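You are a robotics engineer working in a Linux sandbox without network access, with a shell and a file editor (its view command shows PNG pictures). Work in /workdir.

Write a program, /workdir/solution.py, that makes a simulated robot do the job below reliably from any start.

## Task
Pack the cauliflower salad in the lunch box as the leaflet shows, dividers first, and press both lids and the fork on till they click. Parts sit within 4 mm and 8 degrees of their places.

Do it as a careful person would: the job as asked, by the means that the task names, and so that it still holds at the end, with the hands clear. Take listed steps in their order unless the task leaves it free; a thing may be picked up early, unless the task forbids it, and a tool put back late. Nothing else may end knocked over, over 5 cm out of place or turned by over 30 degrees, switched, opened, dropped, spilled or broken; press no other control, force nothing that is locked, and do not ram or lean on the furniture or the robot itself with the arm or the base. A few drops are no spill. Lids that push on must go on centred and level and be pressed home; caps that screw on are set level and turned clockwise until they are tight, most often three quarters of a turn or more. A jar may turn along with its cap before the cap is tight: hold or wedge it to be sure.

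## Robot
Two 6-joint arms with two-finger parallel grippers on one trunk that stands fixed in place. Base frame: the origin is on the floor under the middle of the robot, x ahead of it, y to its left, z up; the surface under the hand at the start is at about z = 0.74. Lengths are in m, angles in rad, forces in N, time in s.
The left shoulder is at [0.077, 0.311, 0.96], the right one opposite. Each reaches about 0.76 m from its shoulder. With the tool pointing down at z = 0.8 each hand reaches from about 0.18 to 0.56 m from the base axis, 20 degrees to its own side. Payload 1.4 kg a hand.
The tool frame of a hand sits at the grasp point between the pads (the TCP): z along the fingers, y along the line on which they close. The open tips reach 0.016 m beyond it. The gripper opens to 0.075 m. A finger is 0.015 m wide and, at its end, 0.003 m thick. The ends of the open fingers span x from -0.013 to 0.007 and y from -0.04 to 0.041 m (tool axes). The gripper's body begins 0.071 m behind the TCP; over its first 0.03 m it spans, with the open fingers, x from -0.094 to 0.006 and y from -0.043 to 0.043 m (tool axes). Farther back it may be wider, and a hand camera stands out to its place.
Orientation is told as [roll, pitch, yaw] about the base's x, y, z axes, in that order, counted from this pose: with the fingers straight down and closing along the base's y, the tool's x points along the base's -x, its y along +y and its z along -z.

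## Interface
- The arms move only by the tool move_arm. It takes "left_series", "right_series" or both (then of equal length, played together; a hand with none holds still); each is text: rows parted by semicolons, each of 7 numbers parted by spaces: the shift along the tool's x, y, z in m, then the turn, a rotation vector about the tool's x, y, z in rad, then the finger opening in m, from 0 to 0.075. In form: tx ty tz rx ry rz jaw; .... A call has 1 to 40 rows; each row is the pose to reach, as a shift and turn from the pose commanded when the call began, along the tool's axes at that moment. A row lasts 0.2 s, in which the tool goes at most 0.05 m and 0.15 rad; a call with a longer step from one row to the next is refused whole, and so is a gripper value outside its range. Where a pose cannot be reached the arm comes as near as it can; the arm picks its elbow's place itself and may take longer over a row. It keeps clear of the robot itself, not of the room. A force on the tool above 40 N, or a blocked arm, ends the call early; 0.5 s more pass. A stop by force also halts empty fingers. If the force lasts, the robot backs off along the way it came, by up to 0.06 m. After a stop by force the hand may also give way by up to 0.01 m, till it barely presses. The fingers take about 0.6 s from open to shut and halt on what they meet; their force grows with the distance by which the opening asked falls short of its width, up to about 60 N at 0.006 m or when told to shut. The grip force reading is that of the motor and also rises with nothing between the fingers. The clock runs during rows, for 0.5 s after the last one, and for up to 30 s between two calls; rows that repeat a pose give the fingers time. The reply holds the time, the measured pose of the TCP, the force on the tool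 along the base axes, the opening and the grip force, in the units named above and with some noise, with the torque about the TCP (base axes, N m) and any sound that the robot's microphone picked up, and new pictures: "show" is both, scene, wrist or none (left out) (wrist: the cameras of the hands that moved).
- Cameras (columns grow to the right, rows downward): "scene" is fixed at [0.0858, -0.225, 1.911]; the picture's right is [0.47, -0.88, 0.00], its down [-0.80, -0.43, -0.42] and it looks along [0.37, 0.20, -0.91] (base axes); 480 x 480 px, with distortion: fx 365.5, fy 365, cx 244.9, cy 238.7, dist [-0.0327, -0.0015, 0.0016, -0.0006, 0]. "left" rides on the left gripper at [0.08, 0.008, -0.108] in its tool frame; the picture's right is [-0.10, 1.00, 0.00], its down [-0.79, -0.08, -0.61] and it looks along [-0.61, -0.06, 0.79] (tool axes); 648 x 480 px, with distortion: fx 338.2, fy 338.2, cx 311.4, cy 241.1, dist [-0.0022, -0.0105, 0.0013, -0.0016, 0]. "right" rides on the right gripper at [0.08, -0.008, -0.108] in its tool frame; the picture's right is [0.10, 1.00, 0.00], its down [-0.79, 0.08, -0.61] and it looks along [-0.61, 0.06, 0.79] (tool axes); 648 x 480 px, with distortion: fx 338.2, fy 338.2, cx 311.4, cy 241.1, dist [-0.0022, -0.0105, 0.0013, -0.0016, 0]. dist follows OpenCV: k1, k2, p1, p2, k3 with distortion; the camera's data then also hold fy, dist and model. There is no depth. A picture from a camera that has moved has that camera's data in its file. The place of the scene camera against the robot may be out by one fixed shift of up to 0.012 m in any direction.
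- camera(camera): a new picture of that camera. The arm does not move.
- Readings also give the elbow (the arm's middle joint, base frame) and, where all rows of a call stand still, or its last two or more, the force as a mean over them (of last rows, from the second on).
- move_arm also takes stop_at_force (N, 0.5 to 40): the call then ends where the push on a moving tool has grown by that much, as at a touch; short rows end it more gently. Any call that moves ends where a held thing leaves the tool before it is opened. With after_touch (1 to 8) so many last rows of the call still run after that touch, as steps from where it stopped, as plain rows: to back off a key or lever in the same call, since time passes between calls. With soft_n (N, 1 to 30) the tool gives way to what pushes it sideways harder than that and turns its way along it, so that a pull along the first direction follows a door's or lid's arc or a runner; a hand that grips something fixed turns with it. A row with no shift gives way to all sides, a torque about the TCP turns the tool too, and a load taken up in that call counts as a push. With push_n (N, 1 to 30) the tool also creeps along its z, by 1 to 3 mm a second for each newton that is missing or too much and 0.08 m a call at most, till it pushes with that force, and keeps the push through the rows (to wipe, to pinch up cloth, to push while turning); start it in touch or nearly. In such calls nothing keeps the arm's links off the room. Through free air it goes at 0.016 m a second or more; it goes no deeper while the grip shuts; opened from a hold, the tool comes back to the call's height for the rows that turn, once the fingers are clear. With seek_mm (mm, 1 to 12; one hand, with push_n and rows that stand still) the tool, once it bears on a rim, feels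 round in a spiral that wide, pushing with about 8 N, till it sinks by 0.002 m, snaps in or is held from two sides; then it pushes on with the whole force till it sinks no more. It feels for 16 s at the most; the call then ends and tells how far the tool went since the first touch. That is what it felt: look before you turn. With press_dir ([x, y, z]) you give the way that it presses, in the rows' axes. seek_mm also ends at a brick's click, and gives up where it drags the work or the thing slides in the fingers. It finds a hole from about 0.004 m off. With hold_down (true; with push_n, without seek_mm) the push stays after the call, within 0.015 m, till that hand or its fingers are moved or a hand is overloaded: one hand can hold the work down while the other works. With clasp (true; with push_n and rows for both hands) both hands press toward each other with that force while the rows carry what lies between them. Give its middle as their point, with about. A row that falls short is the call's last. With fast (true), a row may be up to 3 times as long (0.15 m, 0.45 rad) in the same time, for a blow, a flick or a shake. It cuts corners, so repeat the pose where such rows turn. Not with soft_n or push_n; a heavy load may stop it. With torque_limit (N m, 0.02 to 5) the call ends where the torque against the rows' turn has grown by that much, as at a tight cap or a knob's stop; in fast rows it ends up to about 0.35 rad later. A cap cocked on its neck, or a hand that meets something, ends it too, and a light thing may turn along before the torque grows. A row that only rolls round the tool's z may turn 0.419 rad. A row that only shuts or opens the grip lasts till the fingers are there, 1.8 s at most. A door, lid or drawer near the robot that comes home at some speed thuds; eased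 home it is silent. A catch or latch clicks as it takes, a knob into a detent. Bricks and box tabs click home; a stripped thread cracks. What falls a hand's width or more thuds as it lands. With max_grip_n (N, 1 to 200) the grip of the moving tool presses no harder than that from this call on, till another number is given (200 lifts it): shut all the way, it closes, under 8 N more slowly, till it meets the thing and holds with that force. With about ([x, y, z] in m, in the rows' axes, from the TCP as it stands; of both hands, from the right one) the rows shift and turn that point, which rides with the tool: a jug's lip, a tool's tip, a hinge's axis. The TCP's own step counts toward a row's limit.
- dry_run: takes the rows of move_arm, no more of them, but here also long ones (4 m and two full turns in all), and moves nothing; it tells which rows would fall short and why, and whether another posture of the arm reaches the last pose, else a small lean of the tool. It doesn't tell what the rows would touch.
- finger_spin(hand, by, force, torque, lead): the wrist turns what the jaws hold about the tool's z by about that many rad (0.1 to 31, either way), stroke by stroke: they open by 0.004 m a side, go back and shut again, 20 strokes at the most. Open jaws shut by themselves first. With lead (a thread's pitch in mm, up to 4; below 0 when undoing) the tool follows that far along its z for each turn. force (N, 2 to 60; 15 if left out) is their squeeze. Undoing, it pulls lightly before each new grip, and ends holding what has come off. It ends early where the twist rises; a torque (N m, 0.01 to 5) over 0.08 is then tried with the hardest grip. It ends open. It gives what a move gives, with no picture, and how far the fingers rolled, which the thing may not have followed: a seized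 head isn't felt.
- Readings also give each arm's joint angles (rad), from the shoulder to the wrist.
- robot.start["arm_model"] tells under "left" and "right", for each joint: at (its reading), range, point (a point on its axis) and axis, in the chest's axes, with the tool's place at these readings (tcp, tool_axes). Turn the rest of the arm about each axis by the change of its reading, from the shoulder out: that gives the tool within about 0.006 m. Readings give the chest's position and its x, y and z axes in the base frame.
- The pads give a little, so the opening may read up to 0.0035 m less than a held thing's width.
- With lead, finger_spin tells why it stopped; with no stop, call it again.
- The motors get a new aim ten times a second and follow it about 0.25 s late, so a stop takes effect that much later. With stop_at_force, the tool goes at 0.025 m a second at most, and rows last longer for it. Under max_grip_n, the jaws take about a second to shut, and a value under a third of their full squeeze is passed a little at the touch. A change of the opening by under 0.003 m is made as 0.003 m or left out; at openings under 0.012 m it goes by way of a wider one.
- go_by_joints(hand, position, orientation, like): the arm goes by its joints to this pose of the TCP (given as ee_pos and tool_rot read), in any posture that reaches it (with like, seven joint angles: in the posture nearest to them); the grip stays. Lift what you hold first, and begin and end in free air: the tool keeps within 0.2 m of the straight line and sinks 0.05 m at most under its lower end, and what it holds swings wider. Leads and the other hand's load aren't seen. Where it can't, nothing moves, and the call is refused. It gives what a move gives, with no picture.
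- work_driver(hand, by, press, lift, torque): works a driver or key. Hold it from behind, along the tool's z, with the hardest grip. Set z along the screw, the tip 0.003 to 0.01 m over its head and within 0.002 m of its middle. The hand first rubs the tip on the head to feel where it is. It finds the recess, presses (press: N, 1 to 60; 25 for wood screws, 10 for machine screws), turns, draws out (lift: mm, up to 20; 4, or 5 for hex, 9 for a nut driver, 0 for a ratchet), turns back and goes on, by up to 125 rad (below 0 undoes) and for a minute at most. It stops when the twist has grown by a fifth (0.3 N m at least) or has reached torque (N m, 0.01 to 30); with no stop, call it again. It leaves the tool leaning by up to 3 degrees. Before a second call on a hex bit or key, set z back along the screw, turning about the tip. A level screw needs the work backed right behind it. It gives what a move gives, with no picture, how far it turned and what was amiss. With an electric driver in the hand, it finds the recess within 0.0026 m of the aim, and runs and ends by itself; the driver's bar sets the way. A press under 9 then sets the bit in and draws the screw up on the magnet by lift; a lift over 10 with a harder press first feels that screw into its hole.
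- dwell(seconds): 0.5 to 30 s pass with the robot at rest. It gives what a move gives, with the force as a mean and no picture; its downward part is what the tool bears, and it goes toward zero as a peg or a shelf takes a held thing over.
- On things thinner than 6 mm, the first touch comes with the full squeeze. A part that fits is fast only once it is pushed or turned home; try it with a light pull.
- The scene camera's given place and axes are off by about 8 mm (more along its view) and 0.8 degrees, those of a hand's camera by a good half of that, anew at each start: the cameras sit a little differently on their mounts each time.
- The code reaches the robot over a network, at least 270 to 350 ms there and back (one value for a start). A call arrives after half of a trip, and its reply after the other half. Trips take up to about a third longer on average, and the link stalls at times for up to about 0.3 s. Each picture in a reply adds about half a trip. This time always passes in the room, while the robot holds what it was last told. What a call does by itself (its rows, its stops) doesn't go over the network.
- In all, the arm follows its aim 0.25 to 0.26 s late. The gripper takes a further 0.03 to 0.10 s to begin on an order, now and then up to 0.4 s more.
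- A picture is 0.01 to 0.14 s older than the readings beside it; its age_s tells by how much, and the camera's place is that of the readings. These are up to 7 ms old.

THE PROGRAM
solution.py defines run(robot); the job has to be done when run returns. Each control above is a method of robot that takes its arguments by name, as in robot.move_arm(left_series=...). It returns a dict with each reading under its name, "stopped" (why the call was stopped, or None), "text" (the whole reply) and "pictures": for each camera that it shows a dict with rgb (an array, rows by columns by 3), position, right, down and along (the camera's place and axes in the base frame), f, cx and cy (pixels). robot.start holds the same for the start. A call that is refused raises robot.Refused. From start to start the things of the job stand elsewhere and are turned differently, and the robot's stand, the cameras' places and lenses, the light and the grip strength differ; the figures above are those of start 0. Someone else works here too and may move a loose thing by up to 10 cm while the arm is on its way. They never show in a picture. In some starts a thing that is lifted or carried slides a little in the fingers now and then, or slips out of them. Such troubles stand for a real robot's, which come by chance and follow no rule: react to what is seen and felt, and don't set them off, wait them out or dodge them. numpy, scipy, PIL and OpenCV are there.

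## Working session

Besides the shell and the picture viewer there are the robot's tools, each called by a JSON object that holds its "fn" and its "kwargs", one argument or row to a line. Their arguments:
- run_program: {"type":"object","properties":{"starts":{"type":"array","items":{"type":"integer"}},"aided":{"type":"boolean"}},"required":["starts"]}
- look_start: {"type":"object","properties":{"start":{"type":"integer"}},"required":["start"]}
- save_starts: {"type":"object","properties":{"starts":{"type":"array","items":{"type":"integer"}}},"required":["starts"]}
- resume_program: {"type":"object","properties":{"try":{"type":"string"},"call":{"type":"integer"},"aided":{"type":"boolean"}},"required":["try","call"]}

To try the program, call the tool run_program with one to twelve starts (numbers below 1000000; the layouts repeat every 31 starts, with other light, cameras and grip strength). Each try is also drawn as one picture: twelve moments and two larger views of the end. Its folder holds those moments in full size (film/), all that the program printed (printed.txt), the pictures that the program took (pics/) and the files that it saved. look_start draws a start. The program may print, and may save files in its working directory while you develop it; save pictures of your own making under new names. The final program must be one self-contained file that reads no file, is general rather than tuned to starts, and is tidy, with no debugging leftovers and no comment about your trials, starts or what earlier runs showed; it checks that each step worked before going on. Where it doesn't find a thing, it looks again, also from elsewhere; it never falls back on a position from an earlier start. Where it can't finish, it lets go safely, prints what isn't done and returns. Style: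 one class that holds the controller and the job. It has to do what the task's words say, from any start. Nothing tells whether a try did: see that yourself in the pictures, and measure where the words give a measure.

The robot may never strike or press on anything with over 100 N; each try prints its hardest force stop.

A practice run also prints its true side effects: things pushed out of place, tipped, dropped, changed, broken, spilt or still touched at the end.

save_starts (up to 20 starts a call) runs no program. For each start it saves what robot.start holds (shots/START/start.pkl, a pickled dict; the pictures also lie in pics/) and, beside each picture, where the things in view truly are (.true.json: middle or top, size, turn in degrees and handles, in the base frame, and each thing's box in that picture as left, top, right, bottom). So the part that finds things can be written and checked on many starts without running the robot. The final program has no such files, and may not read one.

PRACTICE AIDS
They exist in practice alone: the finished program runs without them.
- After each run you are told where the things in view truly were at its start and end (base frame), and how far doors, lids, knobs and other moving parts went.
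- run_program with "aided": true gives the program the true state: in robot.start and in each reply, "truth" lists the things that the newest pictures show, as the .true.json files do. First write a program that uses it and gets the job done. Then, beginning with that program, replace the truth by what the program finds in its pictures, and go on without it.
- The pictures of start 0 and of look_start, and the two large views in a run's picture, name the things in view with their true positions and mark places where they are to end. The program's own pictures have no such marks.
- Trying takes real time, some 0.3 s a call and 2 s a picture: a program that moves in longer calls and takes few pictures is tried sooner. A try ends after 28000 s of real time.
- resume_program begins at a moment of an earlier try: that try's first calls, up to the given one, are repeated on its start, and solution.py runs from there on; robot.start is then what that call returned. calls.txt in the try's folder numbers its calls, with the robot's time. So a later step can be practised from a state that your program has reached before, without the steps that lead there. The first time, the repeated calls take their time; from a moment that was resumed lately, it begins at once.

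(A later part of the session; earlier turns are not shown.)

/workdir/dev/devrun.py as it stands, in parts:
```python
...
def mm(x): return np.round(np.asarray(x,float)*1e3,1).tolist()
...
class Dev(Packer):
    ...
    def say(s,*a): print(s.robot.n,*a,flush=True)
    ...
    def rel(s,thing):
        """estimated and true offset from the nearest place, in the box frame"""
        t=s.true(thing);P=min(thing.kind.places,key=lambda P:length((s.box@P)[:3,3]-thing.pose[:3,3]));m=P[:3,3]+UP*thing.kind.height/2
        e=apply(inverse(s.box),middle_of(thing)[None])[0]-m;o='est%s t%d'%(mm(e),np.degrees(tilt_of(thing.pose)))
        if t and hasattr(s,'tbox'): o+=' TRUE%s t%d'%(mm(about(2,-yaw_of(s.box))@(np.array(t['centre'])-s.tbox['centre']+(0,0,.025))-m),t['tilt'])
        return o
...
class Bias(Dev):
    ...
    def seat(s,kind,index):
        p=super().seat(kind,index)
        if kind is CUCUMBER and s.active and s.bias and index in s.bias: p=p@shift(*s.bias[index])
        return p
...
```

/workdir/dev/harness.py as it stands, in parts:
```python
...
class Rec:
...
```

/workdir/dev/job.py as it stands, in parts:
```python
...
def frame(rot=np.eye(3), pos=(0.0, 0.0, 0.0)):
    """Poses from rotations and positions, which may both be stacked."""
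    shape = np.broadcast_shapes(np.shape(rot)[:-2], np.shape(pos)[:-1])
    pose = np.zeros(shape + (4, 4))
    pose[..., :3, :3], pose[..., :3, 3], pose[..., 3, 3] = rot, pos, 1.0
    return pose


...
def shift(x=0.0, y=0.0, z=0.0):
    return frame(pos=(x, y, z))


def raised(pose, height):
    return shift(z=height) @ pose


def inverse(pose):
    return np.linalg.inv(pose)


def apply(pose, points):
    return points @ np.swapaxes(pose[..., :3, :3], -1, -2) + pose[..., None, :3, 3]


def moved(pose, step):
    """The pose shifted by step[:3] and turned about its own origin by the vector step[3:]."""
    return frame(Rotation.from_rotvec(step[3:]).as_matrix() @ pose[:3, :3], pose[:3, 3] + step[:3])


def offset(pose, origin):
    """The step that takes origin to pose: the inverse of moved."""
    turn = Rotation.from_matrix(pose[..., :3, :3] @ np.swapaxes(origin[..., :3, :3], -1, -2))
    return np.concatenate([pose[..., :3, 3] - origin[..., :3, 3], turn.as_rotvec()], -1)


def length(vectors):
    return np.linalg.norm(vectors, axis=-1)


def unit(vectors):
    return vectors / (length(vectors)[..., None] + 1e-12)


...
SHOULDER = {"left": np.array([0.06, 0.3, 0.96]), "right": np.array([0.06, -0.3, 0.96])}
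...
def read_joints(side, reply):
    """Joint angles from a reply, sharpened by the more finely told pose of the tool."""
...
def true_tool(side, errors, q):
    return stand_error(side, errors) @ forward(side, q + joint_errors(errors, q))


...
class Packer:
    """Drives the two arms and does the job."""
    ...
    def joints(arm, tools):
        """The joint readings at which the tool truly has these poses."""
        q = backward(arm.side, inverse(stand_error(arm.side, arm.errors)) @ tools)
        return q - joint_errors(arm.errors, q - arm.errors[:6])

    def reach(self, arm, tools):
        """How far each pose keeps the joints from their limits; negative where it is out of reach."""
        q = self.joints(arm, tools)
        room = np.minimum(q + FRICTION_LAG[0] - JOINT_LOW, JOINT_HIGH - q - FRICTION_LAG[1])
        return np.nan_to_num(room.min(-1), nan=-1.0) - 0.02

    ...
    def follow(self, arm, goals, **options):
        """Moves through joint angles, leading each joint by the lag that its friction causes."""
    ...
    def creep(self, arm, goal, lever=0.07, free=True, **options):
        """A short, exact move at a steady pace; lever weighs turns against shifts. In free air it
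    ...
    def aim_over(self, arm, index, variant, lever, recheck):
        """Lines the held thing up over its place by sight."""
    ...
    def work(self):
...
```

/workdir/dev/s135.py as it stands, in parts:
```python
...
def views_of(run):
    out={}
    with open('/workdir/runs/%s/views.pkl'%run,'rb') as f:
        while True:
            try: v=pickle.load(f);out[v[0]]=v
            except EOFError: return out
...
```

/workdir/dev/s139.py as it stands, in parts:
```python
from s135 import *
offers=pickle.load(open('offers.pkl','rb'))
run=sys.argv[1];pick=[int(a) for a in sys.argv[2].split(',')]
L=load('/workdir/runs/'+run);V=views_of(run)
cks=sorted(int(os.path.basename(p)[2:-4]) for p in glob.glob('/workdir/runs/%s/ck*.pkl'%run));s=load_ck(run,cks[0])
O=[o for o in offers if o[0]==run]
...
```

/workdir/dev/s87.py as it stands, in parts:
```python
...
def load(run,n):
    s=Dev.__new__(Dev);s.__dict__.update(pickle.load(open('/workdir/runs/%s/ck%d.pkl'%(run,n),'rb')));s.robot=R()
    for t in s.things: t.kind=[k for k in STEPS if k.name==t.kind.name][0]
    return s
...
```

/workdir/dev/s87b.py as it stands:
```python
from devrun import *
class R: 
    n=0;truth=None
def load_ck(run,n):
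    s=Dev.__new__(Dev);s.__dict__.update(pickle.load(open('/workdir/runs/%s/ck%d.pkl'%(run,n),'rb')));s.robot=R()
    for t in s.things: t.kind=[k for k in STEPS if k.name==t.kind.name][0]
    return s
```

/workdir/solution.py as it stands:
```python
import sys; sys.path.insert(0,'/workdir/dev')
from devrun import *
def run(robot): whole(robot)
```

```bash
cd /workdir/dev; cat s129.py; OMP_NUM_THREADS=1 python s129.py 039_start16 right 88 130 1; OMP_NUM_THREADS=1 python s129.py 049_start162 right 104 135 1;  OMP_NUM_THREADS=1 python s129.py 049_start162 left 354 392 1
```

```text
from devrun import *
import sys
L=load('/workdir/runs/'+sys.argv[1]);side=sys.argv[2];a,b=int(sys.argv[3]),int(sys.argv[4]);every=int(sys.argv[5])
pose=forward(side,read_joints(side,L[0][2]));acc=[]
for n,(name,kw,r) in enumerate(L):
    if name=='move_arm' and side+'_series' in kw:
        row=np.array(kw[side+'_series'].split(';')[-1].split(),float)
        pose=pose@moved(np.eye(4),row[:6])
        q=read_joints(side,r);aim=backward(side,pose)
        acc.append((aim-q)*1e3)
        if a<=n<=b and len(acc)>=every:
            print(n,np.round(np.mean(acc,0)),'q',np.round(q,2),r[side+'_ft_force'],[l for l in r['text'].split('\n') if 'allow' in l][:1]);acc=[]
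        if n<a: acc=[]
    if name=='go_by_joints' and kw['hand']==side:
        roll,pitch,yaw=kw['orientation'];pose=frame(attitude(yaw,-pitch,roll),kw['position']);print(n,'reset')
    if name=='go_by_joints' and kw['hand']!=side: print(n,'other reset',L[n-1][2]['stopped'])
    if name=='move_arm' and r['stopped'] and side+'_series' not in kw: pose=forward(side,read_joints(side,r));print(n,'emulated')
88 [  4.  21.  -9. -41.  13. -12.] q [ 0.56  1.07 -0.76  0.86 -0.27  0.42] [-9.4, -5.6, -0.4] ["right joints allow a turn about the tool's z of: [1.571, -2.443]"]
89 [  3.  24.  18. -39.  14. -12.] q [ 0.56  1.07 -0.75  0.83 -0.27  0.42] [-1.8, -1.3, 1.0] ["right joints allow a turn about the tool's z of: [1.571, -2.443]"]
90 [  3.  22.  26. -36.  13. -12.] q [ 0.56  1.07 -0.75  0.82 -0.27  0.42] [-0.2, 0.5, 2.6] ["right joints allow a turn about the tool's z of: [1.571, -2.443]"]
91 [  4. -35.  27. -36.  13. -13.] q [ 0.56  1.06 -0.73  0.81 -0.27  0.42] [9.2, 5.7, 1.0] ["right joints allow a turn about the tool's z of: [1.571, -2.443]"]
92 [  4. -24.   4. -19.  13. -13.] q [ 0.56  1.06 -0.71  0.8  -0.27  0.42] [8.3, 6.1, -0.7] ["right joints allow a turn about the tool's z of: [1.571, -2.443]"]
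93 [  3. -30.  -1. -22.  14. -12.] q [ 0.56  1.06 -0.74  0.8  -0.27  0.42] [1.1, 0.4, -1.7] ["right joints allow a turn about the tool's z of: [1.571, -2.443]"]
95 [  4. -24.   9. -18.  12. -12.] q [ 0.56  1.06 -0.71  0.8  -0.27  0.42] [7.2, 3.8, -0.2] ["right joints allow a turn about the tool's z of: [1.571, -2.443]"]
96 [  3. -28. -14. -23.  13. -13.] q [ 0.56  1.06 -0.72  0.8  -0.27  0.42] [-1.8, -0.5, -2.5] ["right joints allow a turn about the tool's z of: [1.571, -2.443]"]
98 [  3. -23.  31. -39.  13. -12.] q [ 0.56  1.06 -0.71  0.77 -0.27  0.42] [6.7, 4.0, 1.2] ["right joints allow a turn about the tool's z of: [1.571, -2.443]"]
99 [  3. -21.  19. -32.  13. -12.] q [ 0.56  1.05 -0.69  0.76 -0.27  0.42] [7.0, 3.4, -0.2] ["right joints allow a turn about the tool's z of: [1.571, -2.443]"]
100 [  2.  33.  10. -22.  13. -12.] q [ 0.56  1.06 -0.69  0.74 -0.27  0.42] [1.2, -0.6, 2.7] ["right joints allow a turn about the tool's z of: [1.571, -2.443]"]
101 [  2.  20.  27. -16.  13. -13.] q [ 0.56  1.06 -0.68  0.74 -0.27  0.42] [1.6, 1.9, 3.9] ["right joints allow a turn about the tool's z of: [1.571, -2.443]"]
102 [  2.  44.  11.  -5.  12. -12.] q [ 0.56  1.07 -0.68  0.73 -0.27  0.42] [-0.7, 0.6, 4.5] ["right joints allow a turn about the tool's z of: [1.571, -2.443]"]
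103 [  2.  41.  11.  33. -21. -12.] q [ 0.56  1.07 -0.68  0.73 -0.27  0.42] [-1.0, -0.3, 4.6] ["right joints allow a turn about the tool's z of: [1.571, -2.443]"]
104 [  2.  13. -34.  30. -13. -11.] q [ 0.56  1.07 -0.72  0.78 -0.27  0.42] [-7.5, -4.0, -1.3] ["right joints allow a turn about the tool's z of: [1.571, -2.443]"]
106 [  2.  11. -28.  27. -12. -11.] q [ 0.56  1.07 -0.73  0.82 -0.27  0.42] [-6.9, -4.9, -1.6] ["right joints allow a turn about the tool's z of: [1.571, -2.443]"]
107 [  3. -43. -12.  13. -13. -11.] q [ 0.56  1.07 -0.74  0.82 -0.27  0.42] [0.1, -0.5, -3.2] ["right joints allow a turn about the tool's z of: [1.571, -2.443]"]
108 [  3. -31. -13.  10. -13. -10.] q [ 0.56  1.07 -0.75  0.82 -0.27  0.42] [-2.5, -1.1, -2.7] ["right joints allow a turn about the tool's z of: [1.571, -2.443]"]
109 [  2. -26.  12.  16. -13. -10.] q [ 0.56  1.07 -0.74  0.82 -0.27  0.42] [6.1, 2.2, -1.1] ["right joints allow a turn about the tool's z of: [1.571, -2.443]"]
111 [  1. -24.   3.  16. -12. -11.] q [ 0.56  1.07 -0.72  0.82 -0.27  0.42] [6.0, 3.1, -1.1] ["right joints allow a turn about the tool's z of: [1.571, -2.443]"]
112 [  2. -27. -24.  13. -13. -10.] q [ 0.56  1.07 -0.73  0.82 -0.27  0.42] [-1.9, -1.5, -3.3] ["right joints allow a turn about the tool's z of: [1.571, -2.443]"]
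113 [  3. -28. -13. -32. -13. -10.] q [ 0.56  1.07 -0.73  0.81 -0.27  0.42] [-2.7, -1.6, -2.3] ["right joints allow a turn about the tool's z of: [1.571, -2.443]"]
114 [  2. -23. -20.  34. -14. -10.] q [ 0.56  1.07 -0.73  0.81 -0.27  0.42] [3.9, 3.0, -1.5] ["right joints allow a turn about the tool's z of: [1.571, -2.443]"]
116 [  2. -21.  22. -33. -12. -11.] q [ 0.56  1.06 -0.71  0.78 -0.27  0.42] [6.1, 3.8, -0.1] ["right joints allow a turn about the tool's z of: [1.571, -2.443]"]
117 [  2. -22.  16. -21. -13. -10.] q [ 0.56  1.06 -0.7   0.78 -0.27  0.42] [3.5, 2.5, -1.2] ["right joints allow a turn about the tool's z of: [1.571, -2.443]"]
118 [  2. -16.  19. -35. -12. -10.] q [ 0.56  1.06 -0.68  0.75 -0.27  0.42] [8.6, 5.6, 2.4] ["right joints allow a turn about the tool's z of: [1.571, -2.443]"]
119 [  1.  -9.  15. -31. -12.  -9.] q [ 0.56  1.05 -0.66  0.74 -0.27  0.42] [9.3, 6.1, 3.3] ["right joints allow a turn about the tool's z of: [1.571, -2.443]"]
120 [ -0.  47.  12. -41. -11.  -9.] q [ 0.56  1.05 -0.66  0.74 -0.27  0.42] [1.4, 1.1, 7.4] ["right joints allow a turn about the tool's z of: [1.571, -2.443]"]
121 [-10.  45.  15. -40.  17.  -6.] q [ 0.55  1.06 -0.67  0.74 -0.26  0.42] [-2.6, -0.4, 6.5] ["right joints allow a turn about the tool's z of: [1.571, -2.443]"]
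122 [ -4.  12. -25.  23.  12.  -5.] q [ 0.55  1.06 -0.71  0.8  -0.26  0.41] [-7.6, -5.4, -1.4] ["right joints allow a turn about the tool's z of: [1.571, -2.443]"]
124 [ -4.  16.  20. -34.  11.  -6.] q [ 0.55  1.06 -0.7   0.78 -0.26  0.41] [3.2, 1.9, 1.6] ["right joints allow a turn about the tool's z of: [1.571, -2.443]"]
125 [ -4.  18.   5. -17.  12.  12.] q [ 0.55  1.06 -0.69  0.77 -0.26  0.42] [0.4, -0.2, 1.2] ["right joints allow a turn about the tool's z of: [1.571, -2.443]"]
126 [ -4.  19.  20. -39.  11.  11.] q [ 0.55  1.06 -0.67  0.75 -0.26  0.43] [2.1, 2.3, 5.0] ["right joints allow a turn about the tool's z of: [1.571, -2.443]"]
127 [ -3.  32.  10. -26.  11.  10.] q [ 0.55  1.06 -0.67  0.75 -0.26  0.43] [3.0, 2.6, 6.8] ["right joints allow a turn about the tool's z of: [1.571, -2.443]"]
128 [ -4.  43.  13. -45.  11.  10.] q [ 0.55  1.06 -0.67  0.75 -0.26  0.43] [-2.5, -1.4, 5.9] ["right joints allow a turn about the tool's z of: [1.571, -2.443]"]
129 [ -4.  45.   9. -41.  11.  10.] q [ 0.55  1.06 -0.67  0.75 -0.26  0.43] [-0.5, -0.2, 6.6] ["right joints allow a turn about the tool's z of: [1.571, -2.443]"]
130 [ -2.  15. -46.  48.   9.  11.] q [ 0.55  1.06 -0.7   0.79 -0.26  0.42] [-6.0, -3.9, -1.6] ["right joints allow a turn about the tool's z of: [1.571, -2.443]"]
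104 [ -8. -36. -15.  17.   9. -14.] q [-0.05  0.38  0.31  0.68  0.53 -1.35] [-0.2, 0.6, -4.6] ["right joints allow a turn about the tool's z of: [3.491, -0.524]"]
105 [ 10.  33. -28.  26. -19.  18.] q [ 0.8   1.08 -0.89  0.87 -0.37  0.74] [-8.7, -10.3, -1.6] ["right joints allow a turn about the tool's z of: [1.222, -0.349]"]
107 [  5.  43. -41.  11.  18.  10.] q [ 0.8   1.11 -0.91  0.88 -0.36  0.74] [-6.2, -6.4, -0.2] ["right joints allow a turn about the tool's z of: [1.222, -0.349]"]
108 [  4.  18.  26. -41.  10.   9.] q [ 0.8   1.14 -0.9   0.85 -0.36  0.74] [-2.0, -1.5, 2.0] ["right joints allow a turn about the tool's z of: [1.222, -0.524]"]
109 [ 5. 13. 12.  0. 10. 10.] q [ 0.8   1.14 -0.96  0.83 -0.36  0.74] [-5.9, -6.7, -1.0] ["right joints allow a turn about the tool's z of: [1.222, -0.349]"]
110 [  5. -41.  24. -14.  11.  10.] q [ 0.8   1.13 -0.9   0.84 -0.36  0.74] [10.0, 9.9, 0.6] ["right joints allow a turn about the tool's z of: [1.222, -0.524]"]
111 [  5. -15. -11.   1.  12.  10.] q [ 0.8   1.11 -0.92  0.83 -0.36  0.74] [-3.0, -4.2, -2.2] ["right joints allow a turn about the tool's z of: [1.222, -0.349]"]
112 [  3. -33.  12. -19.  11.   8.] q [ 0.8   1.13 -0.86  0.81 -0.36  0.74] [8.0, 6.7, -0.5] ["right joints allow a turn about the tool's z of: [1.222, -0.698]"]
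114 [  4. -37.  12.  -5.  10.   8.] q [ 0.8   1.11 -0.92  0.87 -0.36  0.74] [-3.2, -4.8, -3.1] ["right joints allow a turn about the tool's z of: [1.222, -0.349]"]
115 [  4. -41.  18. -27.  11.   9.] q [ 0.8   1.12 -0.88  0.84 -0.36  0.74] [7.2, 7.7, -0.6] ["right joints allow a turn about the tool's z of: [1.222, -0.524]"]
116 [  5. -20. -16.  19.   9.  10.] q [ 0.8   1.11 -0.91  0.85 -0.36  0.74] [-3.2, -4.1, -1.5] ["right joints allow a turn about the tool's z of: [1.222, -0.349]"]
117 [  4. -32.  16. -25. -18.   9.] q [ 0.8   1.12 -0.88  0.83 -0.36  0.74] [2.7, 4.2, -0.3] ["right joints allow a turn about the tool's z of: [1.222, -0.524]"]
119 [  3. -20.  29.  -2. -11.   9.] q [ 0.8   1.11 -0.95  0.87 -0.36  0.74] [3.6, 4.2, 0.6] ["right joints allow a turn about the tool's z of: [1.222, -0.349]"]
120 [  3. -35.  12. -24.  -9.   7.] q [ 0.8   1.13 -0.87  0.83 -0.37  0.74] [8.8, 8.8, 0.5] ["right joints allow a turn about the tool's z of: [1.222, -0.524]"]
121 [  4. -10.   5.   1. -10.   8.] q [ 0.8   1.1  -0.93  0.87 -0.37  0.74] [-6.3, -7.0, -1.9] ["right joints allow a turn about the tool's z of: [1.222, -0.349]"]
122 [  2. -32.  -7.  -8.  -9.   7.] q [ 0.8   1.13 -0.84  0.8  -0.37  0.74] [3.4, 4.0, -1.7] ["right joints allow a turn about the tool's z of: [1.222, -0.698]"]
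124 [  3. -47.  21. -12. -10.   7.] q [ 0.8   1.09 -0.83  0.81 -0.37  0.74] [5.3, 4.2, -1.5] ["right joints allow a turn about the tool's z of: [1.222, -2.793]"]
125 [  2. -35.  11.  17. -10.   7.] q [ 0.8   1.09 -0.83  0.82 -0.36  0.74] [5.1, 5.1, -1.3] ["right joints allow a turn about the tool's z of: [1.222, -2.793]"]
126 [  3. -31. -13.   8.  -9.   7.] q [ 0.8   1.09 -0.84  0.82 -0.37  0.74] [3.4, 2.8, -3.0] ["right joints allow a turn about the tool's z of: [1.222, -0.524]"]
127 [  2.  28. -20.  12. -10.   6.] q [ 0.8   1.09 -0.84  0.82 -0.37  0.74] [-7.9, -8.9, -1.3] ["right joints allow a turn about the tool's z of: [1.222, -0.524]"]
128 [  3.   8.   5. -17.  -9.   7.] q [ 0.8   1.1  -0.8   0.78 -0.37  0.74] [3.7, 3.5, 1.7] ["right joints allow a turn about the tool's z of: [1.222, -2.793]"]
129 [  3.  18. -21.  18.  -9.   7.] q [ 0.8   1.09 -0.82  0.8  -0.37  0.74] [-7.5, -8.9, -1.0] ["right joints allow a turn about the tool's z of: [1.222, -2.793]"]
130 [  1.   8.  31. -40.  -4.   5.] q [ 0.8   1.1  -0.8   0.78 -0.37  0.74] [2.0, 2.5, 3.0] ["right joints allow a turn about the tool's z of: [1.222, -2.793]"]
131 [  1.   3.   8. -23.  -3.   4.] q [ 0.8   1.11 -0.76  0.74 -0.37  0.74] [3.2, 4.7, 1.7] ["right joints allow a turn about the tool's z of: [1.222, -2.793]"]
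132 [  2.  11. -17. -14.  -3.   4.] q [ 0.8   1.1  -0.78  0.74 -0.37  0.74] [-5.7, -6.2, -1.5] ["right joints allow a turn about the tool's z of: [1.222, -2.793]"]
133 [  1.  -4.   6. -15.  -4.   4.] q [ 0.8   1.11 -0.7   0.67 -0.37  0.74] [4.9, 4.8, 0.2] ["right joints allow a turn about the tool's z of: [1.222, -2.793]"]
134 [ 3.  5. -6.  5. -4.  5.] q [ 0.8   1.1  -0.75  0.71 -0.37  0.74] [-4.4, -4.1, -0.9] ["right joints allow a turn about the tool's z of: [1.222, -2.793]"]
135 [  2. -42. -20.  17.  -4.   6.] q [ 0.8   1.09 -0.84  0.82 -0.37  0.74] [-1.1, -1.9, -3.6] ["right joints allow a turn about the tool's z of: [1.222, -0.524]"]
272 reset
309 reset
921 reset
271 emulated
272 other reset stopped in row 5 (right hand): the arm was blocked; the commanded pose is now the measured one
308 emulated
309 other reset stopped in row 5 (right hand): the arm was blocked; the commanded pose is now the measured one
354 [ -3. -33. -31.  21.  15.  -8.] q [-0.59  0.8  -0.34  0.96 -0.35  0.93] [0.2, 0.1, -4.4] ["left joints allow a turn about the tool's z of: [1.047, -3.142]"]
355 [  4.  34. -31.  20.  22. -15.] q [-0.52  1.05 -0.81  1.04  0.14 -0.43] [-12.0, 7.5, -1.3] ["left joints allow a turn about the tool's z of: [2.618, -1.571]"]
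357 [  4.  24. -11. -28. -22.  -9.] q [-0.52  1.08 -0.81  1.03  0.13 -0.45] [-9.1, 6.3, -0.5] ["left joints allow a turn about the tool's z of: [2.618, -1.571]"]
358 [ -8.  25.  18. -28.  16.  -8.] q [-0.53  1.08 -0.8   1.    0.15 -0.45] [-1.3, 1.8, 1.1] ["left joints allow a turn about the tool's z of: [2.618, -1.571]"]
359 [ -5.  32.   6. -13. -20.  -8.] q [-0.53  1.08 -0.79  1.    0.14 -0.45] [-1.4, 1.5, 1.1] ["left joints allow a turn about the tool's z of: [2.618, -1.571]"]
360 [ -5.  21.   8. -15. -17.  14.] q [-0.53  1.08 -0.8   1.    0.14 -0.44] [-3.0, 2.0, 1.2] ["left joints allow a turn about the tool's z of: [2.443, -1.571]"]
361 [ -4.  25.   7.  -9. -15.   8.] q [-0.53  1.08 -0.78  0.99  0.14 -0.44] [2.1, -2.2, 2.7] ["left joints allow a turn about the tool's z of: [2.443, -1.571]"]
362 [ -5.  19. -10. -15. -15.   9.] q [-0.53  1.08 -0.8   1.    0.14 -0.44] [-7.5, 4.7, 0.3] ["left joints allow a turn about the tool's z of: [2.443, -1.571]"]
364 [ -4.  22.  32. -30. -15.   8.] q [-0.53  1.08 -0.79  0.97  0.14 -0.44] [-1.1, 0.0, 2.2] ["left joints allow a turn about the tool's z of: [2.443, -1.571]"]
365 [ -4.  25.  17. -19. -15.   9.] q [-0.53  1.08 -0.77  0.96  0.14 -0.44] [2.4, -1.2, 1.6] ["left joints allow a turn about the tool's z of: [2.443, -1.571]"]
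366 [ -3.  27.  27.  -2. -16.   9.] q [-0.53  1.07 -0.74  0.91  0.14 -0.44] [3.7, -2.1, 4.1] ["left joints allow a turn about the tool's z of: [2.443, -1.571]"]
367 [ -4.  24.  32.  41. -16.   8.] q [-0.53  1.07 -0.74  0.91  0.14 -0.44] [1.4, -0.8, 4.2] ["left joints allow a turn about the tool's z of: [2.443, -1.571]"]
368 [ -4.  18. -35.  38. -14.   8.] q [-0.53  1.08 -0.77  0.93  0.14 -0.44] [-7.0, 4.7, -1.6] ["left joints allow a turn about the tool's z of: [2.443, -1.571]"]
370 [ -3.  18. -34.  63. -16.   7.] q [-0.53  1.08 -0.77  0.96  0.14 -0.44] [-4.9, 4.1, -0.7] ["left joints allow a turn about the tool's z of: [2.443, -1.571]"]
371 [ -4.  15. -28.  47. -15.   8.] q [-0.53  1.08 -0.79  0.98  0.14 -0.44] [-6.1, 3.5, -1.1] ["left joints allow a turn about the tool's z of: [2.443, -1.571]"]
372 [ -4. -43.  20.  16. -15.   8.] q [-0.53  1.07 -0.77  0.99  0.14 -0.44] [9.1, -5.5, -1.1] ["left joints allow a turn about the tool's z of: [2.443, -1.571]"]
373 [ -3. -37. -19.  10. -14.   8.] q [-0.53  1.08 -0.78  0.99  0.14 -0.44] [-1.9, 2.2, -3.4] ["left joints allow a turn about the tool's z of: [2.443, -1.571]"]
375 [ -3. -25.  16. -18. -15.   8.] q [-0.53  1.07 -0.76  0.96  0.14 -0.44] [8.5, -5.9, 0.0] ["left joints allow a turn about the tool's z of: [2.443, -1.571]"]
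376 [ -3. -21.  13.  -3. -14.   8.] q [-0.54  1.07 -0.75  0.94  0.14 -0.44] [8.7, -4.4, 1.7] ["left joints allow a turn about the tool's z of: [2.443, -1.571]"]
377 [ -2. -12.  16.   5. -15.   8.] q [-0.54  1.06 -0.71  0.89  0.14 -0.44] [9.7, -5.2, 2.3] ["left joints allow a turn about the tool's z of: [2.443, -1.571]"]
378 [ -2.  42. -29.  64. -15.   7.] q [-0.54  1.06 -0.73  0.91  0.14 -0.44] [-7.4, 4.5, 0.5] ["left joints allow a turn about the tool's z of: [2.443, -1.571]"]
379 [ -3.  19. -32.  20. -14.   7.] q [-0.53  1.07 -0.76  0.96  0.14 -0.44] [-6.9, 4.8, -2.0] ["left joints allow a turn about the tool's z of: [2.443, -1.571]"]
381 [ -2.  37. -47.  32. -15. -10.] q [-0.54  1.07 -0.77  1.    0.14 -0.45] [-10.0, 6.5, -0.7] ["left joints allow a turn about the tool's z of: [2.618, -1.571]"]
382 [ -2.  22.  -5. -23. -14.  -9.] q [-0.54  1.07 -0.79  0.98  0.14 -0.45] [-6.2, 4.0, -0.2] ["left joints allow a turn about the tool's z of: [2.618, -1.571]"]
383 [ -2.  25.  -2.  11. -15.  -9.] q [-0.54  1.08 -0.79  1.02  0.14 -0.45] [-7.9, 4.3, 0.0] ["left joints allow a turn about the tool's z of: [2.618, -1.571]"]
384 [ -3.  20.   0. -30. -14. -10.] q [-0.54  1.09 -0.8   1.    0.14 -0.45] [-6.9, 4.7, -0.5] ["left joints allow a turn about the tool's z of: [2.618, -1.571]"]
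386 [ -2.  24.  21. -31. -14.   9.] q [-0.54  1.08 -0.78  0.98  0.14 -0.44] [-1.5, 1.5, 1.8] ["left joints allow a turn about the tool's z of: [2.443, -1.571]"]
387 [ -3.  29.  15.  -2. -14.   7.] q [-0.54  1.08 -0.74  0.92  0.14 -0.44] [2.4, -1.8, 4.7] ["left joints allow a turn about the tool's z of: [2.443, -1.571]"]
388 [ -2.  28.  18.  51. -15. -15.] q [-0.54  1.07 -0.74  0.92  0.14 -0.44] [6.0, -3.4, 5.8] ["left joints allow a turn about the tool's z of: [2.618, -1.571]"]
389 [ -2.  45.  20.  38. -17.  -9.] q [-0.54  1.08 -0.74  0.92  0.14 -0.44] [-0.8, 0.6, 5.3] ["left joints allow a turn about the tool's z of: [2.618, -1.571]"]
390 [ -1.  47.  15.  42. -17.  -8.] q [-0.54  1.08 -0.75  0.92  0.14 -0.44] [-2.4, 2.0, 5.3] ["left joints allow a turn about the tool's z of: [2.618, -1.571]"]
391 [ -3.  13. -29.  27. -15.  -8.] q [-0.54  1.09 -0.8   0.98  0.14 -0.44] [-6.8, 3.9, -1.0] ["left joints allow a turn about the tool's z of: [2.618, -1.571]"]
920 emulated
921 other reset stopped in row 14 (right hand): the arm was blocked; the commanded pose is now the measured one
```

```bash
cd /workdir/dev; cat > s140.py <<'E'
from s135 import *
offers=pickle.load(open('offers.pkl','rb'));last=None
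for run,g,n,r,d,att in offers:
    if run!=last:
        L=load('/workdir/runs/'+run);V=views_of(run);last=run
        cks=sorted(int(os.path.basename(p)[2:-4]) for p in glob.glob('/workdir/runs/%s/ck*.pkl'%run));s=load_ck(run,cks[0])
    if g not in V or r is None or abs(r[1])>6: continue
    _,side,pose,tool,box,things,grip,greys,width=V[g]
    arm=s.left if side=='left' else s.right
    k0=max(k for k in range(g) if L[k][0]!='camera');q0=read_joints(side,L[k0][2]);T0=true_tool(side,arm.errors,q0)
    rad=unit((T0[:3,3]-SHOULDER[side])*(1,1,0));o=''
    for k in range(g+1,n+1):
        if L[k][0]=='camera': continue
        q=read_joints(side,L[k][2]);T=true_tool(side,arm.errors,q);z=(inverse(box)@T@inverse(grip)@shift(z=.022))[2,3]-.022
        o+=' %4.1f@%d'%((T-T0)[:3,3]@rad*1e3,z*1e3)
    print(run[4:].replace('start',''),side[0],'el%.2f'%q0[2],'lean%d'%att[1],'OK  ' if d[2]<5 else 'FAIL',o[:90])
E
OMP_NUM_THREADS=1 python s140.py | sort -k3,3 | awk '{print}' | cut -c1-120
```

```text
158 r el-0.03 lean0 OK    -0.2@46 -0.1@40  0.0@33 -0.4@19  0.3@4
65 r el-0.06 lean-1 FAIL  -1.9@55 -2.1@47 -1.1@44 -1.1@44 -1.4@44 -1.6@44
65 r el-0.08 lean-2 FAIL   0.3@46  1.1@41  1.5@34  1.5@34  0.8@20  0.2@10  0.3@10
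65 r el-0.08 lean-2 FAIL  -1.5@45 -1.4@45 -1.3@45 -1.6@44 -1.6@44
65 r el-0.09 lean-1 FAIL   0.3@48  1.1@40  1.5@34  1.5@34  0.4@19  0.1@11  0.2@11
65 r el-0.09 lean-1 FAIL  -1.7@47 -2.0@45 -2.1@45 -2.0@44 -2.1@44
129 r el-0.10 lean2 OK    -0.0@46 -0.9@38 -0.4@32  0.3@19  1.5@6  1.4@6
65 r el-0.10 lean-1 FAIL   0.9@46  0.5@39  1.1@34  0.5@19  0.4@12  0.4@11
65 r el-0.11 lean-1 FAIL   2.1@49  2.0@49  1.7@46  2.0@46
65 r el-0.11 lean-2 FAIL   2.3@48  2.2@47 -0.4@39  0.0@32 -0.2@18 -0.3@15 -0.3@15
67 r el-0.12 lean0 OK     1.1@46  0.4@40  0.3@33  1.3@18  1.7@5  0.8@3
65 r el-0.13 lean-2 OK    -0.5@46 -0.2@40 -2.0@30 -1.0@17 -1.4@3
160 r el-0.14 lean-1 OK     0.5@47 -0.9@37  0.1@39  0.9@36  0.7@19 -0.3@4
42 r el-0.15 lean0 OK     0.9@45  1.0@41  0.1@31  0.9@19  0.1@7  0.6@7
13 r el-0.17 lean0 OK     1.7@49  0.1@45  0.0@41  0.7@32  0.3@16 -0.6@4
42 r el-0.17 lean0 OK     0.1@47  1.3@41  0.9@34  0.3@19 -0.0@5
160 r el-0.23 lean2 OK    -0.7@44 -0.1@39  1.5@35  0.1@31  0.0@18  0.2@7  0.0@5
158 r el-0.24 lean0 OK     4.6@49  0.4@46  1.2@40  1.7@33  2.6@20  0.5@5
65 r el-0.24 lean0 OK     1.0@45  2.5@41  1.4@32  2.2@20  2.5@5
129 r el-0.26 lean1 OK     1.0@49  1.2@48 -0.6@40 -0.7@32 -0.1@18  0.4@4
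40 r el-0.28 lean0 OK     0.5@46  1.1@41  1.6@33  2.6@18  1.2@3
67 r el-0.28 lean0 OK     1.2@49 -1.6@38 -0.6@33 -0.7@18 -0.4@5
15 r el-0.29 lean6 OK     0.2@46  1.2@43  0.2@40  0.3@32 -0.6@17  0.4@5
171 r el-0.31 lean37 OK     2.1@50  1.1@46  0.3@40  1.0@32  2.0@19  2.6@5  2.5@4
42 r el-0.32 lean-8 OK     7.7@58 -0.9@52  6.3@57  0.7@53  2.1@45  2.2@38  2.0@33  2.6@18  3.1@8  3.3@8
67 r el-0.32 lean0 FAIL  -2.8@47 -2.9@47 -3.0@46 -3.1@46
42 r el-0.33 lean-8 FAIL  -0.4@43  2.2@41 -1.4@35 -0.2@30 -0.5@19 -0.2@17 -0.2@16
40 r el-0.34 lean0 OK     1.8@49  0.8@45  1.4@43  0.2@39  1.0@34  1.4@21  1.3@21  1.5@6  1.2@5
42 r el-0.34 lean-9 FAIL   0.2@54 -0.6@52  1.0@47 -0.2@37 -0.1@32 -0.1@20 -0.0@16 -0.1@13
66 r el-0.35 lean-8 OK     1.0@48 -1.1@45 -0.7@39 -0.6@32 -0.7@18 -0.1@4
66 r el-0.37 lean-1 OK     1.3@49  0.4@46  1.1@41 -0.0@34  1.2@21  1.1@21  0.7@6
155 r el-0.39 lean7 OK     1.1@48  0.3@36  1.2@38  0.7@33  0.7@17  0.2@2
62 r el-0.40 lean7 OK     1.0@48 -0.3@38  0.3@32  1.0@19  0.9@5
13 r el-0.42 lean-1 OK    -1.2@46  1.4@40 -1.0@33 -0.5@19 -0.9@4
15 r el-0.43 lean7 OK    -1.3@48 -3.0@38  1.2@41 -1.5@32 -1.3@19 -2.0@5
169 r el-0.44 lean15 OK     1.5@45 -0.8@36 -0.2@38  1.1@33  0.0@18  0.7@5
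17 r el-0.44 lean15 OK     0.1@46  0.6@41  0.5@34 -0.4@17 -0.2@3
39 r el-0.44 lean8 OK     1.3@48  1.0@40  1.4@36  1.3@35  1.5@19  1.3@5
138 r el-0.45 lean15 OK     2.2@47 -0.6@36 -0.7@37 -0.3@30 -0.1@16 -0.7@3
17 r el-0.46 lean23 OK     1.4@47  0.9@41  0.9@34  1.2@20  1.4@4
42 r el-0.47 lean1 OK     1.2@50  1.2@50  0.2@44  0.3@42 -0.4@34  0.8@23  0.7@21  1.1@9  1.1@6
42 r el-0.48 lean0 FAIL   3.3@50 -0.3@43  0.8@40 -0.2@32  0.2@21 -0.3@20  1.8@7  1.7@7
14 r el-0.49 lean15 OK    -1.5@45 -2.1@37 -2.5@38 -2.8@34 -1.9@19 -2.1@4
155 r el-0.49 lean-1 OK    -0.3@47 -0.4@41  1.2@34 -0.7@17 -0.7@2
33 r el-0.49 lean26 OK    -1.0@47 -0.7@40 -1.4@30 -1.9@18  1.6@9  3.4@7
41 r el-0.49 lean7 OK     1.9@49 -1.2@47 -1.5@37 -1.2@40 -0.6@33 -0.4@19 -0.0@3
62 r el-0.50 lean-1 OK    -0.4@47 -0.1@40 -0.1@33 -0.2@20  0.5@5
42 r el-0.51 lean-1 FAIL   1.3@48  1.9@44  2.0@44  2.0@43  2.4@43
39 r el-0.52 lean1 OK     1.8@46  0.1@39  0.7@33 -0.2@18  0.2@3
40 r el-0.52 lean1 OK    -0.2@47 -0.2@40  1.0@36  0.5@34  0.6@23 -0.5@17  2.3@9  1.8@8
42 r el-0.52 lean-1 FAIL   0.2@52  0.4@52  2.1@54  2.1@47  2.4@43  2.4@43  2.8@42  2.9@42
42 r el-0.52 lean-1 OK     2.5@48  1.0@46  1.7@40  1.1@35  1.0@35  1.2@20  1.7@5  0.9@4
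165 r el-0.56 lean7 OK     0.8@49 -0.4@45 -0.6@39  1.1@33  0.8@20 -0.6@4
33 r el-0.56 lean26 FAIL  -2.3@43 -3.0@39 -2.2@32 -2.1@32 -2.3@17 -2.0@18  0.2@7  1.1@7
40 r el-0.56 lean0 FAIL  -1.1@47 -1.5@47 -1.4@47
41 r el-0.56 lean6 OK     0.8@47  0.3@39  0.1@33  0.5@19 -0.8@3
40 r el-0.57 lean0 OK    -0.3@46 -0.6@40 -2.1@28 -1.1@32 -1.1@18 -1.7@2
63 r el-0.58 lean15 OK     1.9@49  1.0@47  1.5@42  1.2@40 -0.1@32 -0.5@19  0.9@6  0.1@2
33 r el-0.59 lean24 FAIL   1.1@50  1.2@49  1.2@42  0.5@37  0.8@35  0.9@35  3.3@29  3.4@28
68 r el-0.59 lean8 FAIL   2.5@50  2.3@49  3.8@47  4.0@47
109 r el-0.60 lean30 OK     1.6@50  0.7@43  0.9@37  0.6@21  0.8@7
140 r el-0.60 lean29 OK    -1.1@47 -0.6@40 -0.2@34 -0.4@33 -0.7@19 -1.1@4
68 r el-0.60 lean17 OK    -0.3@49 -0.4@44 -0.5@44 -0.4@38 -0.4@37  0.1@24  0.0@23  0.5@8  0.7@8
14 r el-0.61 lean15 OK     0.3@46  0.6@44 -0.9@36 -1.4@34  6.4@26  3.2@16  3.5@6  1.1@3
16 r el-0.61 lean28 OK     1.3@49  1.4@49  0.2@43  0.4@42 -0.1@34  0.3@20  0.8@6 -0.1@4
169 r el-0.61 lean15 OK    -1.4@45 -1.4@39  1.8@35  1.0@33  0.3@20  0.1@20  0.4@5
41 r el-0.61 lean15 OK     0.4@48  0.3@43 -0.9@39 -1.7@31 -2.7@16 -1.9@17 -1.3@4
68 r el-0.61 lean16 FAIL  -0.3@46  0.1@43 -0.1@41 -0.6@34  0.3@24  0.5@24  3.3@13  3.2@13
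68 r el-0.61 lean8 OK     2.0@50  1.7@49  1.4@41  0.4@33 -0.9@18  1.0@7  1.0@4
100 l el-0.62 lean22 OK    -0.2@48  1.3@38  0.2@33 -0.5@16  0.2@3
41 r el-0.64 lean14 OK     0.7@43  1.0@45  0.6@37  1.0@35  0.4@31  1.2@18  1.6@4
63 r el-0.64 lean23 OK     0.6@48  1.1@42  1.0@40 -0.2@30 -0.0@18  0.5@5
126 r el-0.65 lean22 OK    -0.2@45 -0.1@42  0.1@41  1.0@35  0.9@35  1.2@20  0.1@19  0.9@6  0.1@5
165 r el-0.65 lean14 OK    -1.3@41 -1.4@45 -1.4@40 -1.3@30 -1.1@30  3.5@23  1.2@16  1.4@7  1.5@7
167 r el-0.67 lean30 OK    -3.2@42 -3.2@43 -1.9@36 -1.5@34 -1.8@16 -1.1@4
64 r el-0.67 lean21 OK     0.1@47 -0.3@42 -0.2@36 -0.2@36 -2.3@16  1.1@20 -0.4@4
131 r el-0.68 lean29 OK     1.9@48  0.5@46  0.9@42 -1.0@35  0.2@35  0.4@34  0.5@20 -0.7@4
138 r el-0.68 lean14 OK    -0.9@48  0.1@43 -1.2@39 -1.5@32 -0.3@21 -0.5@21 -0.4@7 -1.4@6
16 r el-0.68 lean30 FAIL   1.9@53  4.1@50  2.4@50  2.1@48  4.9@45  5.3@45  5.2@45
64 r el-0.68 lean15 OK    -0.4@47  2.0@46 -0.4@39 -0.5@35 -0.8@17  0.4@4
100 r el-0.69 lean30 OK     0.1@55  0.0@51 -1.5@46 -0.0@41 -3.6@28  1.0@33 -0.6@18 -1.3@5
126 r el-0.69 lean14 OK    -0.5@47  0.8@42 -1.8@38 -2.1@34 -1.2@20  0.3@4
16 r el-0.69 lean30 OK     2.6@53  1.9@49  3.1@40  2.4@40  0.8@31  1.1@16  0.3@4
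69 r el-0.69 lean29 OK    -1.5@41 -1.1@47  0.1@41 -3.1@32 -2.2@33 -1.8@19 -1.9@4
16 r el-0.70 lean30 FAIL   2.8@47  2.2@47  5.1@46  5.4@46  9.8@44  9.4@44
33 r el-0.70 lean15 OK    -0.8@48 -1.0@41 -1.2@37 -1.2@33 -2.0@15  1.1@17 -1.0@6
12 r el-0.71 lean30 OK     0.1@46  0.3@42 -0.9@37 -0.1@35 -0.6@34  0.0@20  0.2@20  0.5@6  0.4@5
16 r el-0.71 lean30 FAIL   2.8@51  1.0@47  1.4@44  1.3@44  1.7@44  1.7@44
16 r el-0.71 lean30 FAIL   4.6@54  1.4@49  1.4@45  4.9@45  4.7@45  4.8@45
38 r el-0.71 lean30 OK    -6.7@50 -6.7@41 -7.0@34 -7.7@30 -8.6@13 -7.5@2
69 r el-0.71 lean38 OK    -0.8@44 -1.4@37 -2.1@27 -1.2@28 -4.0@8 -1.8@17 -0.4@4  0.7@3
16 r el-0.72 lean30 FAIL   3.7@53  2.1@49  3.8@44  4.3@44  5.8@43  5.7@43
16 r el-0.72 lean30 FAIL   4.9@52  3.6@50  3.2@46  8.5@45  8.7@44  8.5@44
162 r el-0.72 lean43 FAIL  -2.7@58  3.3@63  1.4@58 -3.8@53  0.2@54 -1.8@51  2.4@50  8.2@48 11.8@46 10.7@47
162 r el-0.72 lean43 OK     0.2@46  0.3@40 -0.2@34 -4.4@10 -1.9@19 -0.5@7 -0.3@6
38 r el-0.72 lean37 FAIL  -0.1@46  2.7@45  3.5@45  2.9@44  3.0@44
100 r el-0.73 lean37 FAIL  -0.8@42 -1.3@43 -0.1@37  9.3@51
140 r el-0.73 lean30 OK    -1.3@45 -0.8@44 -0.1@42 -0.3@36 -0.6@33 -0.3@20 -0.7@19  0.1@6  0.2@6
16 r el-0.73 lean30 FAIL   2.4@52  1.4@49  1.5@46  1.2@46  1.3@45  1.8@45
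16 r el-0.73 lean30 FAIL   3.8@51  1.6@47  4.4@46  4.3@45  4.5@45  4.6@45
109 r el-0.74 lean30 OK    -3.3@53 -0.5@54 -1.1@47 -0.4@42 -0.2@41 -1.0@36 -1.4@34 -0.0@22 -1.0@16  0.1@7 -1.4@3
16 r el-0.74 lean29 FAIL   2.7@53  2.4@51  1.7@43  1.8@44  2.0@43  2.6@43
16 r el-0.74 lean30 FAIL   3.8@52  1.1@47  4.8@47  6.8@46  6.6@45  6.6@45
16 r el-0.74 lean30 FAIL   5.4@53  2.6@49  5.9@47  7.3@46  7.2@45  7.4@45
38 r el-0.74 lean37 OK    -1.5@49 -1.3@52 -1.5@52 -1.7@44 -1.0@42 -2.3@37 -3.4@26 -1.6@35 -1.0@20 -0.8@5
12 r el-0.75 lean23 OK    -0.2@46 -0.5@41 -1.3@33  0.3@21  0.9@21  0.8@7  0.8@7
16 r el-0.75 lean30 FAIL   3.9@52  3.6@51  6.6@47  8.6@46  8.5@45  8.6@45
16 r el-0.75 lean30 FAIL   4.3@55  2.9@50  3.3@46  5.3@45  9.4@44  9.4@43
162 r el-0.75 lean43 FAIL  -3.9@55 -0.3@56 -0.8@56 -1.3@56 -2.0@49  0.3@45  1.1@45  1.3@44  1.1@46  1.2@46  1.2@46
167 r el-0.75 lean22 OK    -1.4@44 -1.7@45 -1.9@37 -1.9@40 -1.7@33 -2.5@15 -1.4@16 -0.8@4
16 r el-0.76 lean30 FAIL   4.1@53  1.1@47  3.3@46  4.7@45  4.6@44  4.7@44
162 r el-0.76 lean43 FAIL   5.7@48  0.6@52 10.7@47 10.7@47
171 r el-0.76 lean32 FAIL   0.9@52  1.8@52  1.9@52  2.1@52  3.0@50  2.9@49  4.0@47  4.0@47
131 r el-0.77 lean36 OK     2.0@48  0.7@46  0.1@35 -0.5@35  0.7@32 -1.9@15 -1.0@15  1.2@7  1.4@5
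162 l el-0.78 lean22 FAIL   3.3@51  4.4@50  9.0@48  8.6@48
100 r el-0.79 lean37 FAIL  -0.3@40  1.3@52 -1.1@34  2.9@47
162 r el-0.79 lean31 FAIL 
162 r el-0.79 lean43 FAIL   1.9@52  0.5@45  2.6@45  2.2@44  8.3@44  8.9@44
100 r el-0.80 lean38 FAIL  -0.7@41  4.1@58
162 l el-0.80 lean22 FAIL   0.9@48  6.6@43  6.2@43  6.4@43  6.7@43
162 l el-0.80 lean22 FAIL   4.1@54  2.9@50  9.6@48  9.4@48
162 r el-0.81 lean31 FAIL 
162 r el-0.82 lean43 FAIL  -1.9@49 -0.8@48 -1.4@37  4.0@45  7.8@42  7.5@42
171 r el-0.82 lean33 FAIL   1.5@55  3.0@53  2.0@52  2.4@48  4.4@48  5.2@48
100 r el-0.83 lean38 OK     3.2@63 -0.8@51  7.6@65  0.3@51  1.1@47  2.6@46  2.6@46  2.0@46  1.4@34  1.3@19  2.7@9  2
162 r el-0.83 lean31 FAIL 
162 r el-0.83 lean31 FAIL 
100 r el-0.84 lean38 FAIL   5.6@47  4.2@50  5.9@48  5.5@46
162 r el-0.84 lean31 FAIL   2.2@53 -0.1@52  1.0@58  0.3@55 -2.3@37  0.5@51 -0.9@39 -2.2@27  2.8@37 -2.8@9  1.2@26
162 r el-0.84 lean31 FAIL  -0.3@55 -2.2@45  1.6@51  3.8@46  2.4@45  4.2@44 12.9@40 12.7@36 12.6@36
162 r el-0.85 lean31 FAIL 
162 r el-0.85 lean31 FAIL 
162 r el-0.86 lean31 FAIL 
162 r el-0.88 lean31 FAIL  -1.7@37  3.3@56
162 l el-0.89 lean22 OK     1.9@48  1.4@40  0.5@30  1.1@29  1.6@18  0.1@4
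162 l el-0.90 lean22 FAIL   0.8@54  5.2@55  4.2@52  6.3@50  6.4@49
162 l el-0.92 lean22 FAIL   4.4@55  3.8@49  8.9@47  8.6@47  8.3@46  9.0@46
162 l el-0.92 lean22 FAIL  -1.1@57 -4.9@56 -2.1@57 -3.6@54 -0.2@55 -0.0@50 -0.4@48  2.5@47  2.8@46  2.9@46
171 r el-0.92 lean34 FAIL   0.9@46  2.3@42  3.6@41  5.6@40  6.1@39
162 r el-0.93 lean43 FAIL  -0.3@57 -2.2@53 -1.9@54  3.1@56 -0.1@47  0.7@50  6.0@52 10.3@46 10.6@44  9.8@46
171 r el-0.93 lean34 FAIL   4.9@39  5.6@39  5.2@39  4.6@37  6.0@37
171 r el-0.98 lean35 FAIL  -0.3@57  0.1@58 -0.9@58 -0.2@52  0.3@51  0.4@47  0.1@46  0.1@39 -0.0@39  0.7@38  1.5@38
162 l el-1.00 lean22 FAIL   2.8@51  2.7@50  5.5@48  5.7@47
171 r el-1.03 lean35 FAIL 
162 l el-1.04 lean22 FAIL   1.8@52  2.4@49  6.6@47  8.0@47
171 r el-1.07 lean35 FAIL 
171 r el-1.07 lean35 FAIL 
171 r el-1.07 lean35 FAIL  -1.2@38 -0.3@37 -1.1@36 -0.3@35
171 r el-1.16 lean34 FAIL 
```

```bash
cd /workdir/dev; cat > sol_offer.py <<'E'
import sys; sys.path.insert(0,'/workdir/dev')
from devrun import *
class Over(Exception): pass
class Offer(Dev):
    def check_grip(s,arm,view): return Packer.check_grip(s,arm,view)
    def glide(s,arm,goal,pace):
        step=np.nan_to_num(s.joints(arm,goal)-arm.q);step*=np.abs(step)>0.004
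        count=int(np.abs(step).max()/pace)+1
        s.follow(arm,arm.q+step*np.arange(1,count+1)[:,None]/count)
    def set_down(s,arm,target,variant,index):
        thing,kind=arm.held,arm.held.kind
        lever=length(apply(inverse(arm.grip),kind.edges)).max()
        for k in range(28):
            name='BCDE'[k%4];kind.descent=({'B':.068,'C':.068,'D':.053,'E':.058}[name],)
            goal=s.seat(kind,index)@variant@arm.grip
            s.creep(arm,raised(goal,kind.descent[0]),lever)
            s.aim_over(arm,index,variant,lever,True)
            goal=s.seat(kind,index)@variant@arm.grip;rad=unit((goal[:3,3]-SHOULDER[arm.side])*(1,1,0))
            e0=offset(s.tool(arm),goal)[:3];r0=s.rel(thing)
            if name=='B': s.glide(arm,raised(goal,.030),.014)
            if name=='C': s.glide(arm,raised(goal,.030),.035)
            if name=='D': s.glide(arm,frame(pos=-.002*rad)@raised(goal,.030),.03)
            if name=='E':
                tilt=raised(goal@inverse(arm.grip),.033);tilt=moved(tilt,np.r_[-.002*s.box[:3,0],.02*s.box[:3,1]])
                s.glide(arm,tilt@arm.grip,.02)
            e=offset(s.tool(arm),goal)
            s.say('OFFER',name,'OK' if e[2]<.0365 else 'NO','el%.2f'%arm.q[2],'from %.1f@%d'%(e0@rad*1e3,e0[2]*1e3),'to %.1f@%d'%(e[:3]@rad*1e3,e[2]*1e3),'side %.1f'%(np.cross(rad,e[:3])[2]*1e3),r0.split('TRUE')[-1],'F',arm.force.round(0).tolist(),'lag',mm(arm.lag[:,1:4].ravel()))
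            tool=s.tool(arm)
            s.creep(arm,raised(tool,.075-e[2]),lever,free=False)
            if not arm.held or s.reach(arm,goal)<0.0: break
        raise Over
def run(robot):
    s=Offer(Rec(robot))
    try: s.work()
    except Over: s.say('END')
E
cp sol_offer.py ../solution.py
```

```text
(no output)
```

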